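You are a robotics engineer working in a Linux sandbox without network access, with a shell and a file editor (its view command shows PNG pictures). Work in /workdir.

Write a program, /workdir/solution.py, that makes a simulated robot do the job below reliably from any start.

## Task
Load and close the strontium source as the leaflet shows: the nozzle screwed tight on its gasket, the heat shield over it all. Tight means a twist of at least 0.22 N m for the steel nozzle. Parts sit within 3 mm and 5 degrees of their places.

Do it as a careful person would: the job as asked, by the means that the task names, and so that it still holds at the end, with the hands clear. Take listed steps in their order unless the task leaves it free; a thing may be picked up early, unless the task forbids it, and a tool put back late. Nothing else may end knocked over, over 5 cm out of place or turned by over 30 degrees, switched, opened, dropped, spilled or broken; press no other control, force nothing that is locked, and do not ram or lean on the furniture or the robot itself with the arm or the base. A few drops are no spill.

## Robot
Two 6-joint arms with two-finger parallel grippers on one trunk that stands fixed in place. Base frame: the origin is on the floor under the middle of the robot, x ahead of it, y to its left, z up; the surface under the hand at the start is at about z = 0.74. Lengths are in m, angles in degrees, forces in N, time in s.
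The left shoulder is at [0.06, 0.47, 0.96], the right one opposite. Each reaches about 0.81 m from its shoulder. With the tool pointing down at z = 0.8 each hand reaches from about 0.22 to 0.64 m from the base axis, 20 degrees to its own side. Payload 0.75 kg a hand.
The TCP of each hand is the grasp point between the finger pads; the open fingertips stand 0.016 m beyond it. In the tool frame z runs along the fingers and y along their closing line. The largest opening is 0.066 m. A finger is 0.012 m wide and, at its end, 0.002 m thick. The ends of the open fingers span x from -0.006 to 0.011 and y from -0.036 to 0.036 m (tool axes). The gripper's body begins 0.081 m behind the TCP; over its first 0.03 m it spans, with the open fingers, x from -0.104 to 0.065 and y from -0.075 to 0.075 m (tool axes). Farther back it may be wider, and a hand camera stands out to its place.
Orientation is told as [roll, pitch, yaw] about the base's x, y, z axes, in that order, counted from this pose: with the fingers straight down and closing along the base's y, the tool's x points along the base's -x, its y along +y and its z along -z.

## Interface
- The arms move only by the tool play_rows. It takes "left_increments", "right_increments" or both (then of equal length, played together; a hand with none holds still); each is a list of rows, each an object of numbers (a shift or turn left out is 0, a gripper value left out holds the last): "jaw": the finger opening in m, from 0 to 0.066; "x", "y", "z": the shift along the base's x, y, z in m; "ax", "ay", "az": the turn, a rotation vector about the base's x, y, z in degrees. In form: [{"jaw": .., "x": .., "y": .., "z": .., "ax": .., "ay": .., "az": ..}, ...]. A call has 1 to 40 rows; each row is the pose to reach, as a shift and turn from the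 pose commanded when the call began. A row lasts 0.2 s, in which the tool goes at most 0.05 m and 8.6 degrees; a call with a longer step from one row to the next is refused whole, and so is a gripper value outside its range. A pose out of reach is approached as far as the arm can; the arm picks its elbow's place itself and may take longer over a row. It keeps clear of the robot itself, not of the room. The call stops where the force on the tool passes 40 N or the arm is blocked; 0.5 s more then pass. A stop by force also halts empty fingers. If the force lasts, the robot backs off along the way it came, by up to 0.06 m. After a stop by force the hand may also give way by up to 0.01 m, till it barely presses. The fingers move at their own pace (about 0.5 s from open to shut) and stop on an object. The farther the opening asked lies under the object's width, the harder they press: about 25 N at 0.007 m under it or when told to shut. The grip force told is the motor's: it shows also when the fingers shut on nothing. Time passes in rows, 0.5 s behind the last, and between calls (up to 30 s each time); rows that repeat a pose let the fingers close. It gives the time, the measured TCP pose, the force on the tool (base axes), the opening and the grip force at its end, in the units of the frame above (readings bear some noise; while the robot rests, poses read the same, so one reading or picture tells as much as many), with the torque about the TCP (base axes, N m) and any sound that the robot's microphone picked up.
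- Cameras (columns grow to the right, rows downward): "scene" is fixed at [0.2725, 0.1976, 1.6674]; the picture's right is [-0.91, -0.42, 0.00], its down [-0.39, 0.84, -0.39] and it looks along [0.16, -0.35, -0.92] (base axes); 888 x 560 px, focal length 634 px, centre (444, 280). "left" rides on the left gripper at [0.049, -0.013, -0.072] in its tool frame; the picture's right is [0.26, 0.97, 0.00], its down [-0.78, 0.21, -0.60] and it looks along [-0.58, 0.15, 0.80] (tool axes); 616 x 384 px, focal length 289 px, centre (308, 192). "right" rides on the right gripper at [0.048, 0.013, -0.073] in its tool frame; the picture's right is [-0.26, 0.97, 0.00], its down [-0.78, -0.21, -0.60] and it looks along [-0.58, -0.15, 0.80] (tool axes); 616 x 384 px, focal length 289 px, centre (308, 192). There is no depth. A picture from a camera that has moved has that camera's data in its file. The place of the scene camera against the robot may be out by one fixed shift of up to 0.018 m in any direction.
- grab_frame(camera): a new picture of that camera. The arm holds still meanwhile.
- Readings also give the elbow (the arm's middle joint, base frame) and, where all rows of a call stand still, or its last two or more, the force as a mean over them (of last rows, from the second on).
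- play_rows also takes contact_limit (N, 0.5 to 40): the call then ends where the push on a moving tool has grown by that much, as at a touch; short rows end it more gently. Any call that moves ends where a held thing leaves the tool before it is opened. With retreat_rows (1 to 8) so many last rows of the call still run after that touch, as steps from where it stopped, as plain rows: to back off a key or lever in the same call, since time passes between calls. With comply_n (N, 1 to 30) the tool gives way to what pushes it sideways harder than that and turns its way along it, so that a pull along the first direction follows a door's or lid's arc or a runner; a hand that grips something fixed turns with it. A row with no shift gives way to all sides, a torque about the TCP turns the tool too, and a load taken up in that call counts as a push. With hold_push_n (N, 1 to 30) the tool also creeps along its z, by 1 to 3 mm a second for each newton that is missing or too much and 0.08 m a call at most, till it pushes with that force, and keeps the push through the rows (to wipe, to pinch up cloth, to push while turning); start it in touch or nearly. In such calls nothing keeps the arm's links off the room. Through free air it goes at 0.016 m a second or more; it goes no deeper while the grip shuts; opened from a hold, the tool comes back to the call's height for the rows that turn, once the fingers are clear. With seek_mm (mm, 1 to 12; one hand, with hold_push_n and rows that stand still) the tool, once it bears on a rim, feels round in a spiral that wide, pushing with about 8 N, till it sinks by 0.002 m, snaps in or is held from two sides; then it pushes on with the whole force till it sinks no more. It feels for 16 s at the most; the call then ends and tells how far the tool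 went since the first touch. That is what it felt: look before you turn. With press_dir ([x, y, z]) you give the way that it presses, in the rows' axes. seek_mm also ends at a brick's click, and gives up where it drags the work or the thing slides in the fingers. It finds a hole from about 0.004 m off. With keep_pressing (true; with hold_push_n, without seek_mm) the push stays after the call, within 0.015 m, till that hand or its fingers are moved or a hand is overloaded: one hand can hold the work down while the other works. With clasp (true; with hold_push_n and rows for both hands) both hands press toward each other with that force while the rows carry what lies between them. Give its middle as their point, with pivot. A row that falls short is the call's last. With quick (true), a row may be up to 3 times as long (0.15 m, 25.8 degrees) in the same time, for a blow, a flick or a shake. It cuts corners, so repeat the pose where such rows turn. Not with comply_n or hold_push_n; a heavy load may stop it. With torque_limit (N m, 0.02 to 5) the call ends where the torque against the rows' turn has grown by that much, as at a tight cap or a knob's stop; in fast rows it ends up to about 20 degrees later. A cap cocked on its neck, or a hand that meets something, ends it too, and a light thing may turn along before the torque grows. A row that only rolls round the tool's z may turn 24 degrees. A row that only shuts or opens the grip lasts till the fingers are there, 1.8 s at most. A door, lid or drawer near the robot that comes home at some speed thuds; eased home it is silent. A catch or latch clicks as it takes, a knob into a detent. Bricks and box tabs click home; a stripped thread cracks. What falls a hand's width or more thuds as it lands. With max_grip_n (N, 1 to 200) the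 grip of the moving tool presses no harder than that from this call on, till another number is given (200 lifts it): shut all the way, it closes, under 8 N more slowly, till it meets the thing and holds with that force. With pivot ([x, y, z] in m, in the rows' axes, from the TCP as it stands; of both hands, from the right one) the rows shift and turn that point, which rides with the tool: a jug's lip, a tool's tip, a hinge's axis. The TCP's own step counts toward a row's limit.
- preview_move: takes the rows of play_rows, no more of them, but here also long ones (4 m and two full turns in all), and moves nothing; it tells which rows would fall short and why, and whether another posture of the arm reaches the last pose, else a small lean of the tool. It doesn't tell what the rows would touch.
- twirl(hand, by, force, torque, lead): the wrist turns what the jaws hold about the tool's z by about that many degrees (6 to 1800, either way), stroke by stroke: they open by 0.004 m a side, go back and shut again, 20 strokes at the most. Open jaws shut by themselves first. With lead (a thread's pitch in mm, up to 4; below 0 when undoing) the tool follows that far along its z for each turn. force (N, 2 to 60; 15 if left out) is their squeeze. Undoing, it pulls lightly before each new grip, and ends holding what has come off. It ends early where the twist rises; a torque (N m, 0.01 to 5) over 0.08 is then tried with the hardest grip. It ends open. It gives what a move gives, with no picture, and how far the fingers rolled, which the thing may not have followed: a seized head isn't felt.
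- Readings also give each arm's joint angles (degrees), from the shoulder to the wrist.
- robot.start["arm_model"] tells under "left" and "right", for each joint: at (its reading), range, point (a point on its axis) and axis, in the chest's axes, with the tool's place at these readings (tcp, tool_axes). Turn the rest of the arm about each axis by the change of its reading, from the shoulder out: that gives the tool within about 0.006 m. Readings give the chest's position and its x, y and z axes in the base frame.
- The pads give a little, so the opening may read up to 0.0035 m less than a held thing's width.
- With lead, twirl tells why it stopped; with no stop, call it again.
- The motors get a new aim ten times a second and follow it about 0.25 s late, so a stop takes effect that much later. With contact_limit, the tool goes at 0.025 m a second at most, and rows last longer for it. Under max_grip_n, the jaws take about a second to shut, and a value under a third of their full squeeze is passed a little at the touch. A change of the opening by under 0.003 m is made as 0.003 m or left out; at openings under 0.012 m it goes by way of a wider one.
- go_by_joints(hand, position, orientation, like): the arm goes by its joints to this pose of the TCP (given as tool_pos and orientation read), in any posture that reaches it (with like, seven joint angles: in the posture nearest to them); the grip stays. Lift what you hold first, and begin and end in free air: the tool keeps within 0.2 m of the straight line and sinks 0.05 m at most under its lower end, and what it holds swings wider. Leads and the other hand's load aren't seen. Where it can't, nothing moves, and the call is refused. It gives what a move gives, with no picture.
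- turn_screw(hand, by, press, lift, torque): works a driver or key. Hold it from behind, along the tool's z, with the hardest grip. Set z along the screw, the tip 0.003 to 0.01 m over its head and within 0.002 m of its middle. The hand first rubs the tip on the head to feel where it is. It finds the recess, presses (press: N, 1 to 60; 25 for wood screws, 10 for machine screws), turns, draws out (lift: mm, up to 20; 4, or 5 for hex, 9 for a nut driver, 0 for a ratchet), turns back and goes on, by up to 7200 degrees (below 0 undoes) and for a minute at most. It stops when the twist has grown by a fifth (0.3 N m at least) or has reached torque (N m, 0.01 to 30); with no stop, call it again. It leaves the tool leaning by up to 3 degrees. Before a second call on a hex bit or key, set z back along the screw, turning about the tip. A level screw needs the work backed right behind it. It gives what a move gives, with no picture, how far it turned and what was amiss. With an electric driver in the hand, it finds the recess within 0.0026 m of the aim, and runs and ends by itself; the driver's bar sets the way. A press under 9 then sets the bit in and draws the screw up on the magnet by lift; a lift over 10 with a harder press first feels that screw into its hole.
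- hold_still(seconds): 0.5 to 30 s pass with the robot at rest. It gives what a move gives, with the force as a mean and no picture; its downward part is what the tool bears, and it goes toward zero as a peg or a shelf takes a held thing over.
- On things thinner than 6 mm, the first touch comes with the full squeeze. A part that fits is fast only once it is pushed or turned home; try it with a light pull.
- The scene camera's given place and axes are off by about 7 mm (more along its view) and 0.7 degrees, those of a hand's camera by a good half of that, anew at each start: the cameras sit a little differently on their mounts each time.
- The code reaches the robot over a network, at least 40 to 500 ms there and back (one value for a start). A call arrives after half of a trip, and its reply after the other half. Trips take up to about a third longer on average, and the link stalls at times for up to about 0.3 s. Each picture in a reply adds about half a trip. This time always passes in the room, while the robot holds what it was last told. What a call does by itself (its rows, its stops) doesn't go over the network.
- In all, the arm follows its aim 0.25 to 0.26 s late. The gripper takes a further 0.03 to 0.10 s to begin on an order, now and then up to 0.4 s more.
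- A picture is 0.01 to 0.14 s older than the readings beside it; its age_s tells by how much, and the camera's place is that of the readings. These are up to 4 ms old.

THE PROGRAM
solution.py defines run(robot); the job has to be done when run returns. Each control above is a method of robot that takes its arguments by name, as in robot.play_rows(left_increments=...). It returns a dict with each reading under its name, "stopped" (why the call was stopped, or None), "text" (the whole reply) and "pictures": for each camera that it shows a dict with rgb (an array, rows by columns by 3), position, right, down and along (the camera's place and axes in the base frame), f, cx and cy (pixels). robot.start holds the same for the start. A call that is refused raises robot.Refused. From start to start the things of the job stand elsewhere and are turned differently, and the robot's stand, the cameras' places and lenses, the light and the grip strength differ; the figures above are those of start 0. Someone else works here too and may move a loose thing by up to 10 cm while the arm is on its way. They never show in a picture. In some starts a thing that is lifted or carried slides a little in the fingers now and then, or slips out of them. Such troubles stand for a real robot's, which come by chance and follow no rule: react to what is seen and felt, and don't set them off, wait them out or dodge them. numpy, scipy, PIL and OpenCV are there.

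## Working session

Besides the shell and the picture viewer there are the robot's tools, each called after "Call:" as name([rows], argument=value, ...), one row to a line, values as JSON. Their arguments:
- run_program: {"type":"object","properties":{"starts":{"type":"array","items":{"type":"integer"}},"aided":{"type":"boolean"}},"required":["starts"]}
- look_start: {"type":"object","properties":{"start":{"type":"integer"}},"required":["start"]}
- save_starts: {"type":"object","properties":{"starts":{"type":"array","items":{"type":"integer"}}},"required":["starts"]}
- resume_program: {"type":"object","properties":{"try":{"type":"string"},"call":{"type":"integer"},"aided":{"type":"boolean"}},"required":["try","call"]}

Start 0 reads:
time: 0.0
left_tool_pos: [0.3493, 0.0553, 0.9877]
left_orientation: [0.6, 0.5, -0.1]
left_wrist_force: [-0.2, 0.0, 1.5]
left_wrist_torque: [0.01, 0.0, 0.01]
left_width: 0.066
left_finger_force: 0.1
left_joint angles: [55.0, 31.7, 0.0, 57.6, 0.1, 91.5, 54.9]
left_elbow: [0.1789, 0.299, 1.184]
right_tool_pos: [0.3763, -0.2984, 1.08]
right_orientation: [-0.4, 0.4, 0.1]
right_wrist_force: [0.0, 0.3, -0.1]
right_wrist_torque: [0.01, -0.01, 0.01]
right_width: 0.066
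right_finger_force: 0.0
right_joint angles: [28.5, 0.6, 0.0, 85.5, -0.1, 94.5, 28.4]
right_elbow: [0.1149, -0.4399, 1.2589]
chest position: [0.0001, -0.0001, 0.9601]
chest axes: [[1.0, 0.0, 0.0], [0.0, 1.0, 0.0], [0.0, 0.0, 1.0]]
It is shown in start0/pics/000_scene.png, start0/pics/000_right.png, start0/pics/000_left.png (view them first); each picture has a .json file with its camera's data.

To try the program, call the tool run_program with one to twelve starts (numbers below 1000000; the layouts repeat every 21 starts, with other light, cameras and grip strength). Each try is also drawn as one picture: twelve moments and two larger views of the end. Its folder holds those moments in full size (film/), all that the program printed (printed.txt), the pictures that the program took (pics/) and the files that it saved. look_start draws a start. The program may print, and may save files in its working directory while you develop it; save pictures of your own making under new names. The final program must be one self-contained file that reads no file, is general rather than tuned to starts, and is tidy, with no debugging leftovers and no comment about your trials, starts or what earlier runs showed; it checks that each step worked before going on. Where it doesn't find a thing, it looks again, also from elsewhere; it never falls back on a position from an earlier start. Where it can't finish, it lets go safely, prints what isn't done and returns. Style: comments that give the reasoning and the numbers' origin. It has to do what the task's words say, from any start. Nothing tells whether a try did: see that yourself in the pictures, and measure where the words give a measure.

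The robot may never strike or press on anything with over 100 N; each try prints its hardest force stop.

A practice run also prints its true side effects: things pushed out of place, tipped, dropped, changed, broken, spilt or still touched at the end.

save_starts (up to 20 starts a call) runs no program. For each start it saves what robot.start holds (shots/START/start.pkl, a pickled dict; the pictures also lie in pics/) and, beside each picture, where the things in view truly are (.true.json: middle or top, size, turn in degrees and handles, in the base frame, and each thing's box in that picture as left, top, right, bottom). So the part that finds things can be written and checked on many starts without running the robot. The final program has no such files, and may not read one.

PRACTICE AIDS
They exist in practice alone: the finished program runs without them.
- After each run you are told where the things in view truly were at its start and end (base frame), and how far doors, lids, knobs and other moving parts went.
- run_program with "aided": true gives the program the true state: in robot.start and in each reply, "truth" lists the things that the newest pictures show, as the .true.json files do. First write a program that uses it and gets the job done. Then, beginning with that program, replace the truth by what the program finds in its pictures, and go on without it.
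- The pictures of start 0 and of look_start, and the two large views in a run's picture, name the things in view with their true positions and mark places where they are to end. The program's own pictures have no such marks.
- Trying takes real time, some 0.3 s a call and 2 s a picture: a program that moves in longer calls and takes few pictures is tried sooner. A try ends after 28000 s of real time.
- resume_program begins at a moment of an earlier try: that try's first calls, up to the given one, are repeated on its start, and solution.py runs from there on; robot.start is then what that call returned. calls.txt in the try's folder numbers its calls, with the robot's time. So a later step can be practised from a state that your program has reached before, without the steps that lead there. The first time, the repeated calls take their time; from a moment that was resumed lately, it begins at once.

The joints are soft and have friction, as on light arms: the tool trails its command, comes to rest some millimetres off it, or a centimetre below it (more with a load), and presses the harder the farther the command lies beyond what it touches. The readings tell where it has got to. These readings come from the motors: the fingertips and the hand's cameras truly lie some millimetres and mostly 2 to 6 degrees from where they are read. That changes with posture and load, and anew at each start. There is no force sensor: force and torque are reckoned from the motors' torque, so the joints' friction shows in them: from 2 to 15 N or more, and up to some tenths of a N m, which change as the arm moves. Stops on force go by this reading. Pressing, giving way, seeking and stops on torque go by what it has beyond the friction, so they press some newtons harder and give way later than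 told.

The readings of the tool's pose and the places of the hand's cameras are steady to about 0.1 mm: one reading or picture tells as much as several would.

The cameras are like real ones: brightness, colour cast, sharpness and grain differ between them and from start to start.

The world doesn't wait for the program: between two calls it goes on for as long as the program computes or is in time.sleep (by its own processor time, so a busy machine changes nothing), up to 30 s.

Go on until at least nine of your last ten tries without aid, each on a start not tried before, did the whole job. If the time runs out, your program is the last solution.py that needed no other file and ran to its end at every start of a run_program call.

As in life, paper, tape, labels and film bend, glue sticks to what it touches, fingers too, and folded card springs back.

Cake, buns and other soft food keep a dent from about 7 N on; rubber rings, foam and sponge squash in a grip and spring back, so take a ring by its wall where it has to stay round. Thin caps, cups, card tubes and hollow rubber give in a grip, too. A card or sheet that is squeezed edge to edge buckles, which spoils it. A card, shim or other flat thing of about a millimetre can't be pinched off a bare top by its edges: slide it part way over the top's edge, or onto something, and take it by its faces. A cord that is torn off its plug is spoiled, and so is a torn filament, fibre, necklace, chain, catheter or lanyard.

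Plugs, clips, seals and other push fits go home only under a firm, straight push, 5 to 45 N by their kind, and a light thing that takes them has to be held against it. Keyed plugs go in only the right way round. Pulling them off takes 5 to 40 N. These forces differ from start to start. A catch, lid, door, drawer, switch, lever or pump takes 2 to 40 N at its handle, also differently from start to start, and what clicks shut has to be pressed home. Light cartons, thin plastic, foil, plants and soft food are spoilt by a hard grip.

```bash
cd /workdir; ls -laR . | head -50; cat start0/pics/*.json; nproc; free -g
```

```text
.:
total 16
drwxr-xr-x  4 agent agent 4096 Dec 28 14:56 .
drwxr-xr-x 22 root  root  4096 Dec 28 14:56 ..
drwxr-xr-x  2 agent agent 4096 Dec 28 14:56 pics
drwxr-xr-x  3 agent agent 4096 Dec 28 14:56 start0

./pics:
total 8
drwxr-xr-x 2 agent agent 4096 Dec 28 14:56 .
drwxr-xr-x 4 agent agent 4096 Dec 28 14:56 ..

./start0:
total 12
drwxr-xr-x 3 agent agent 4096 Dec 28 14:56 .
drwxr-xr-x 4 agent agent 4096 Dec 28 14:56 ..
drwxr-xr-x 2 agent agent 4096 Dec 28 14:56 pics

./start0/pics:
total 1536
drwxr-xr-x 2 agent agent   4096 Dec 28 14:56 .
drwxr-xr-x 3 agent agent   4096 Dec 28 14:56 ..
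-rw-r--r-- 1 agent agent    197 Jan  1  1970 000_left.json
-rw-r--r-- 1 agent agent 354354 Jan  1  1970 000_left.png
-rw-r--r-- 1 agent agent    201 Jan  1  1970 000_right.json
-rw-r--r-- 1 agent agent 397040 Jan  1  1970 000_right.png
-rw-r--r-- 1 agent agent    199 Jan  1  1970 000_scene.json
-rw-r--r-- 1 agent agent 796493 Jan  1  1970 000_scene.png
{"position": [0.3002, 0.0411, 1.0588], "right": [-0.2543, 0.967, 0.0126], "down": [0.7814, 0.1977, 0.5919], "along": [0.5699, 0.1603, -0.8059], "f": 288.9, "cx": 308.0, "cy": 192.0, "age_s": 0.043}{"position": [0.3282, -0.2848, 1.1533], "right": [0.2543, 0.9671, -0.0083], "down": [0.7807, -0.2002, 0.5921], "along": [0.5709, -0.1571, -0.8059], "f": 288.9, "cx": 308.0, "cy": 192.0, "age_s": 0.034}{"position": [0.2725, 0.1976, 1.6674], "right": [-0.9067, -0.4218, 0.0], "down": [-0.3888, 0.8357, -0.3877], "along": [0.1636, -0.3516, -0.9218], "f": 634.5, "cx": 444.0, "cy": 280.0, "age_s": 0.105}2
               total        used        free      shared  buff/cache   available
Mem:               3           0           3           0           0           3
Swap:              0           0           0
```

View /workdir/start0/pics/000_scene.png

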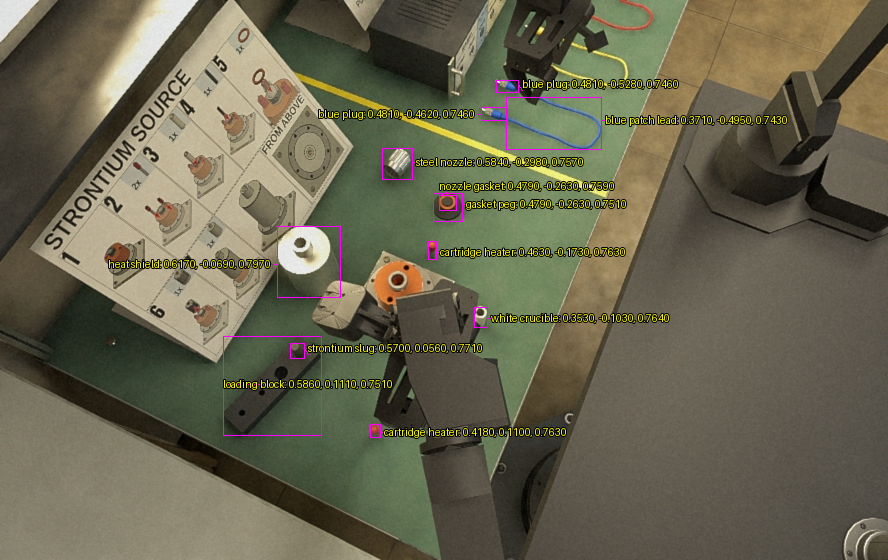

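View /workdir/start0/pics/000_right.png

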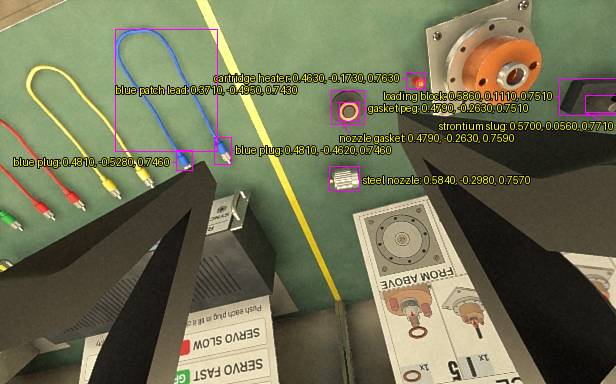

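View /workdir/start0/pics/000_left.png

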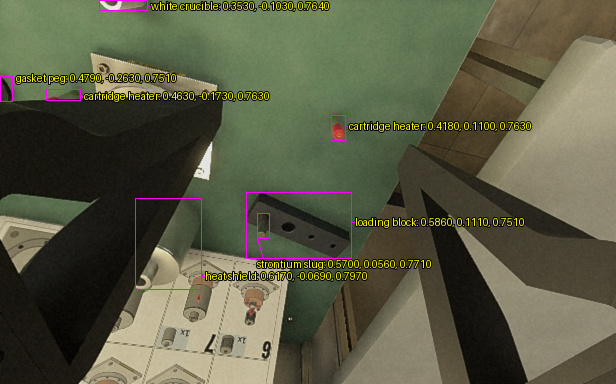

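Call:
save_starts(starts=[0,1,2,3,4,5,6,7,8,9,10,11,12,13,14,15,16,17,18,19])

```text
shots/0: start.pkl, pics/000_scene.true.json, pics/000_right.true.json, pics/000_left.true.json
shots/1: start.pkl, pics/000_scene.true.json, pics/000_right.true.json, pics/000_left.true.json
shots/2: start.pkl, pics/000_scene.true.json, pics/000_right.true.json, pics/000_left.true.json
shots/3: start.pkl, pics/000_scene.true.json, pics/000_right.true.json, pics/000_left.true.json
shots/4: start.pkl, pics/000_scene.true.json, pics/000_right.true.json, pics/000_left.true.json
shots/5: start.pkl, pics/000_scene.true.json, pics/000_right.true.json, pics/000_left.true.json
shots/6: start.pkl, pics/000_scene.true.json, pics/000_right.true.json, pics/000_left.true.json
shots/7: start.pkl, pics/000_scene.true.json, pics/000_right.true.json, pics/000_left.true.json
shots/8: start.pkl, pics/000_scene.true.json, pics/000_right.true.json, pics/000_left.true.json
shots/9: start.pkl, pics/000_scene.true.json, pics/000_right.true.json, pics/000_left.true.json
shots/10: start.pkl, pics/000_scene.true.json, pics/000_right.true.json, pics/000_left.true.json
shots/11: start.pkl, pics/000_scene.true.json, pics/000_right.true.json, pics/000_left.true.json
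shots/12: start.pkl, pics/000_scene.true.json, pics/000_right.true.json, pics/000_left.true.json
shots/13: start.pkl, pics/000_scene.true.json, pics/000_right.true.json, pics/000_left.true.json
shots/14: start.pkl, pics/000_scene.true.json, pics/000_right.true.json, pics/000_left.true.json
shots/15: start.pkl, pics/000_scene.true.json, pics/000_right.true.json, pics/000_left.true.json
shots/16: start.pkl, pics/000_scene.true.json, pics/000_right.true.json, pics/000_left.true.json
shots/17: start.pkl, pics/000_scene.true.json, pics/000_right.true.json, pics/000_left.true.json
shots/18: start.pkl, pics/000_scene.true.json, pics/000_right.true.json, pics/000_left.true.json
shots/19: start.pkl, pics/000_scene.true.json, pics/000_right.true.json, pics/000_left.true.json
```

```bash
cd /workdir; ls -R shots/0; cat shots/0/pics/000_scene.true.json; echo; python3 -c "
import pickle
s=pickle.load(open('shots/0/start.pkl','rb'))
for k,v in s.items():
    if k=='pictures':
        for c,p in v.items(): print(c,{a:(b if a!='rgb' else b.shape) for a,b in p.items()})
    else: print(k,':',v)
"; python3 -V; python3 -c "import cv2,scipy,numpy;print(cv2.__version__,scipy.__version__,numpy.__version__)"; pip list 2>/dev/null
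```

```text
shots/0:
pics
start.pkl

shots/0/pics:
000_left.json
000_left.png
000_left.true.json
000_right.json
000_right.png
000_right.true.json
000_scene.json
000_scene.png
000_scene.true.json
{"time_s": 0.0, "things": [{"name": "cartridge heater", "centre": [0.418, 0.11, 0.763], "size": [0.012, 0.012, 0.047], "yaw": -124.0, "tilt": 0, "foot_top_z": [0.74, 0.787], "box": [370, 424, 380, 437]}, {"name": "cartridge heater", "centre": [0.463, -0.173, 0.763], "size": [0.012, 0.012, 0.047], "yaw": -116.0, "tilt": 0, "foot_top_z": [0.74, 0.787], "box": [428, 241, 436, 259]}, {"name": "white crucible", "centre": [0.353, -0.103, 0.764], "size": [0.018, 0.018, 0.047], "yaw": 171.0, "tilt": 0, "foot_top_z": [0.74, 0.787], "box": [474, 307, 487, 327]}, {"name": "strontium slug", "centre": [0.57, 0.056, 0.771], "size": [0.012, 0.012, 0.054], "yaw": -106.0, "tilt": 0, "foot_top_z": [0.744, 0.798], "box": [290, 343, 304, 358]}, {"name": "nozzle gasket", "centre": [0.479, -0.263, 0.759], "size": [0.027, 0.027, 0.002], "yaw": -57.0, "tilt": 0, "foot_top_z": [0.758, 0.76], "box": [439, 195, 456, 210]}, {"name": "heat shield", "centre": [0.617, -0.069, 0.797], "size": [0.076, 0.076, 0.115], "yaw": -90.0, "tilt": 0, "foot_top_z": [0.74, 0.855], "box": [277, 226, 340, 297]}, {"name": "steel nozzle", "centre": [0.584, -0.298, 0.757], "size": [0.035, 0.035, 0.044], "yaw": 81.0, "tilt": 90, "foot_top_z": [0.74, 0.775], "box": [382, 148, 412, 179]}, {"name": "loading block", "centre": [0.586, 0.111, 0.751], "size": [0.152, 0.042, 0.022], "yaw": -106.0, "tilt": 0, "foot_top_z": [0.74, 0.762], "box": [223, 336, 321, 435]}, {"name": "gasket peg", "centre": [0.479, -0.263, 0.751], "size": [0.048, 0.048, 0.022], "yaw": -57.0, "tilt": 0, "foot_top_z": [0.74, 0.762], "box": [433, 193, 462, 221]}, {"name":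 "blue plug", "centre": [0.481, -0.462, 0.746], "size": [0.013, 0.013, 0.048], "yaw": -90.0, "tilt": 90, "foot_top_z": [0.74, 0.753], "box": [481, 107, 507, 120]}, {"name": "blue patch lead", "centre": [0.371, -0.495, 0.743], "corners": [[0.309, -0.466, 0.742], [0.306, -0.519, 0.742], [0.459, -0.528, 0.746], [0.459, -0.462, 0.746]], "top_z": 0.747, "box": [506, 97, 601, 149]}, {"name": "blue plug", "centre": [0.481, -0.528, 0.746], "size": [0.013, 0.013, 0.048], "yaw": -90.0, "tilt": 90, "foot_top_z": [0.74, 0.753], "box": [496, 80, 518, 92]}]}
stopped : None
text : time: 0.0
left_tool_pos: [0.3493, 0.0553, 0.9877]
left_orientation: [0.6, 0.5, -0.1]
left_wrist_force: [-0.2, 0.0, 1.5]
left_wrist_torque: [0.01, 0.0, 0.01]
left_width: 0.066
left_finger_force: 0.1
left_joint angles: [55.0, 31.7, 0.0, 57.6, 0.1, 91.5, 54.9]
left_elbow: [0.1789, 0.299, 1.184]
right_tool_pos: [0.3763, -0.2984, 1.08]
right_orientation: [-0.4, 0.4, 0.1]
right_wrist_force: [0.0, 0.3, -0.1]
right_wrist_torque: [0.01, -0.01, 0.01]
right_width: 0.066
right_finger_force: 0.0
right_joint angles: [28.5, 0.6, 0.0, 85.5, -0.1, 94.5, 28.4]
right_elbow: [0.1149, -0.4399, 1.2589]
chest position: [0.0001, -0.0001, 0.9601]
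chest axes: [[1.0, 0.0, 0.0], [0.0, 1.0, 0.0], [0.0, 0.0, 1.0]]
time : 0.0
left_tool_pos : [0.3493, 0.0553, 0.9877]
left_orientation : [0.6, 0.5, -0.1]
left_wrist_force : [-0.2, 0.0, 1.5]
left_wrist_torque : [0.01, 0.0, 0.01]
left_width : 0.066
left_finger_force : 0.1
left_joint angles : [55.0, 31.7, 0.0, 57.6, 0.1, 91.5, 54.9]
left_elbow : [0.1789, 0.299, 1.184]
right_tool_pos : [0.3763, -0.2984, 1.08]
right_orientation : [-0.4, 0.4, 0.1]
right_wrist_force : [0.0, 0.3, -0.1]
right_wrist_torque : [0.01, -0.01, 0.01]
right_width : 0.066
right_finger_force : 0.0
right_joint angles : [28.5, 0.6, 0.0, 85.5, -0.1, 94.5, 28.4]
right_elbow : [0.1149, -0.4399, 1.2589]
chest position : [0.0001, -0.0001, 0.9601]
chest axes : [[1.0, 0.0, 0.0], [0.0, 1.0, 0.0], [0.0, 0.0, 1.0]]
scene {'position': array([0.2725, 0.1976, 1.6674]), 'right': array([-0.9067, -0.4218,  0.    ]), 'down': array([-0.3888,  0.8357, -0.3877]), 'along': array([ 0.1636, -0.3516, -0.9218]), 'f': 634.5, 'cx': 444.0, 'cy': 280.0, 'age_s': 0.105, 'rgb': (560, 888, 3)}
right {'position': array([ 0.3282, -0.2848,  1.1533]), 'right': array([ 0.2543,  0.9671, -0.0083]), 'down': array([ 0.7807, -0.2002,  0.5921]), 'along': array([ 0.5709, -0.1571, -0.8059]), 'f': 288.9, 'cx': 308.0, 'cy': 192.0, 'age_s': 0.034, 'rgb': (384, 616, 3)}
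left {'position': array([0.3002, 0.0411, 1.0588]), 'right': array([-0.2543,  0.967 ,  0.0126]), 'down': array([0.7814, 0.1977, 0.5919]), 'along': array([ 0.5699,  0.1603, -0.8059]), 'f': 288.9, 'cx': 308.0, 'cy': 192.0, 'age_s': 0.043, 'rgb': (384, 616, 3)}
arm_model : {'left': {'at': [55.04, 31.73, 0.0, 57.6, 0.1, 91.52, 54.9], 'range': [[-175.0, 175.0], [-104.0, 70.0], [0.0, 0.0], [2.0, 178.0], [-175.0, 175.0], [-105.0, 126.0], [-175.0, 175.0]], 'point': [[0.06, 0.47, -0.048], [0.06, 0.47, 0.0], [0.06, 0.47, 0.0], [0.1794, 0.2992, 0.2238], [0.294, 0.1353, 0.2262], [0.3513, 0.0533, 0.2274], [0.3503, 0.0545, 0.1226]], 'axis': [[0.0, 0.0, -1.0], [0.8196, 0.573, 0.0], [0.0, 0.0, 0.0], [0.8196, 0.573, 0.0], [-0.573, 0.8195, -0.0118], [0.8196, 0.573, -0.0018], [0.01, -0.0111, 0.9999]], 'slides': [False, False, False, False, False, False, False], 'tcp': [0.3494, 0.0555, 0.0277], 'tool_axes': [[-1.0, 0.0016, 0.0092], [0.0017, 0.9999, 0.0111], [-0.0092, 0.0111, -0.9999]]}, 'right': {'at': [28.53, 0.59, 0.0, 85.54, -0.09, 94.49, 28.37], 'range': [[-175.0, 175.0], [-104.0, 70.0], [0.0, 0.0], [2.0, 178.0], [-175.0, 175.0], [-105.0, 126.0], [-175.0, 175.0]], 'point': [[0.06, -0.47, -0.0481], [0.06, -0.47, 0.0], [0.06, -0.47, 0.0], [0.115, -0.4401, 0.2994], [0.2903, -0.3448, 0.3129], [0.378, -0.2971, 0.3197], [0.3771, -0.2978, 0.2149]], 'axis': [[0.0, 0.0, 1.0], [-0.4777, 0.8785, 0.0], [0.0, 0.0, 0.0], [-0.4777, 0.8785, 0.0], [0.8765, 0.4766, 0.0676], [-0.4776, 0.8786, -0.0015], [-0.0086, -0.0064, -0.9999]], 'slides': [False, False, False, False, False, False, False], 'tcp': [0.3763, -0.2984, 0.1199], 'tool_axes': [[-1.0, -0.0019, 0.0078], [-0.0019, 1.0, -0.0064], [-0.0078, -0.0064, -0.9999]]}}
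Python 3.13.15
4.12.0 1.16.1 2.3.5
```

Call:
save_starts(starts=[20,21,22,23,24,25,26,27,28,29,30,31,32,33,34,35,36,37,38,39])

```text
shots/20: start.pkl, pics/000_scene.true.json, pics/000_right.true.json, pics/000_left.true.json
shots/21: start.pkl, pics/000_scene.true.json, pics/000_right.true.json, pics/000_left.true.json
shots/22: start.pkl, pics/000_scene.true.json, pics/000_right.true.json, pics/000_left.true.json
shots/23: start.pkl, pics/000_scene.true.json, pics/000_right.true.json, pics/000_left.true.json
shots/24: start.pkl, pics/000_scene.true.json, pics/000_right.true.json, pics/000_left.true.json
shots/25: start.pkl, pics/000_scene.true.json, pics/000_right.true.json, pics/000_left.true.json
shots/26: start.pkl, pics/000_scene.true.json, pics/000_right.true.json, pics/000_left.true.json
shots/27: start.pkl, pics/000_scene.true.json, pics/000_right.true.json, pics/000_left.true.json
shots/28: start.pkl, pics/000_scene.true.json, pics/000_right.true.json, pics/000_left.true.json
shots/29: start.pkl, pics/000_scene.true.json, pics/000_right.true.json, pics/000_left.true.json
shots/30: start.pkl, pics/000_scene.true.json, pics/000_right.true.json, pics/000_left.true.json
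shots/31: start.pkl, pics/000_scene.true.json, pics/000_right.true.json, pics/000_left.true.json
shots/32: start.pkl, pics/000_scene.true.json, pics/000_right.true.json, pics/000_left.true.json
shots/33: start.pkl, pics/000_scene.true.json, pics/000_right.true.json, pics/000_left.true.json
shots/34: start.pkl, pics/000_scene.true.json, pics/000_right.true.json, pics/000_left.true.json
shots/35: start.pkl, pics/000_scene.true.json, pics/000_right.true.json, pics/000_left.true.json
shots/36: start.pkl, pics/000_scene.true.json, pics/000_right.true.json, pics/000_left.true.json
shots/37: start.pkl, pics/000_scene.true.json, pics/000_right.true.json, pics/000_left.true.json
shots/38: start.pkl, pics/000_scene.true.json, pics/000_right.true.json, pics/000_left.true.json
shots/39: start.pkl, pics/000_scene.true.json, pics/000_right.true.json, pics/000_left.true.json
```

```bash
cd /workdir; mkdir -p tmp; python3 -c "
import pickle,cv2,numpy as np
s=pickle.load(open('shots/0/start.pkl','rb'))
im=s['pictures']['scene']['rgb'][:,:,::-1].copy()
cv2.imwrite('tmp/s0.png',cv2.resize(im[0:380,20:400],None,fx=3.5,fy=3.5,interpolation=cv2.INTER_CUBIC))
ims=[]
for i in range(21):
    s=pickle.load(open(f'shots/{i}/start.pkl','rb'))
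    im=s['pictures']['scene']['rgb'][:,:,::-1].copy()
    cv2.putText(im,str(i),(10,40),0,1.3,(0,255,255),3)
    ims.append(im)
for k in range(0,21,6):
    g=ims[k:k+6]
    while len(g)<6: g.append(np.zeros_like(ims[0]))
    cv2.imwrite(f'tmp/m{k}.png',np.vstack([np.hstack(g[j:j+2]) for j in (0,2,4)]))
"
```

```text
(no output)
```

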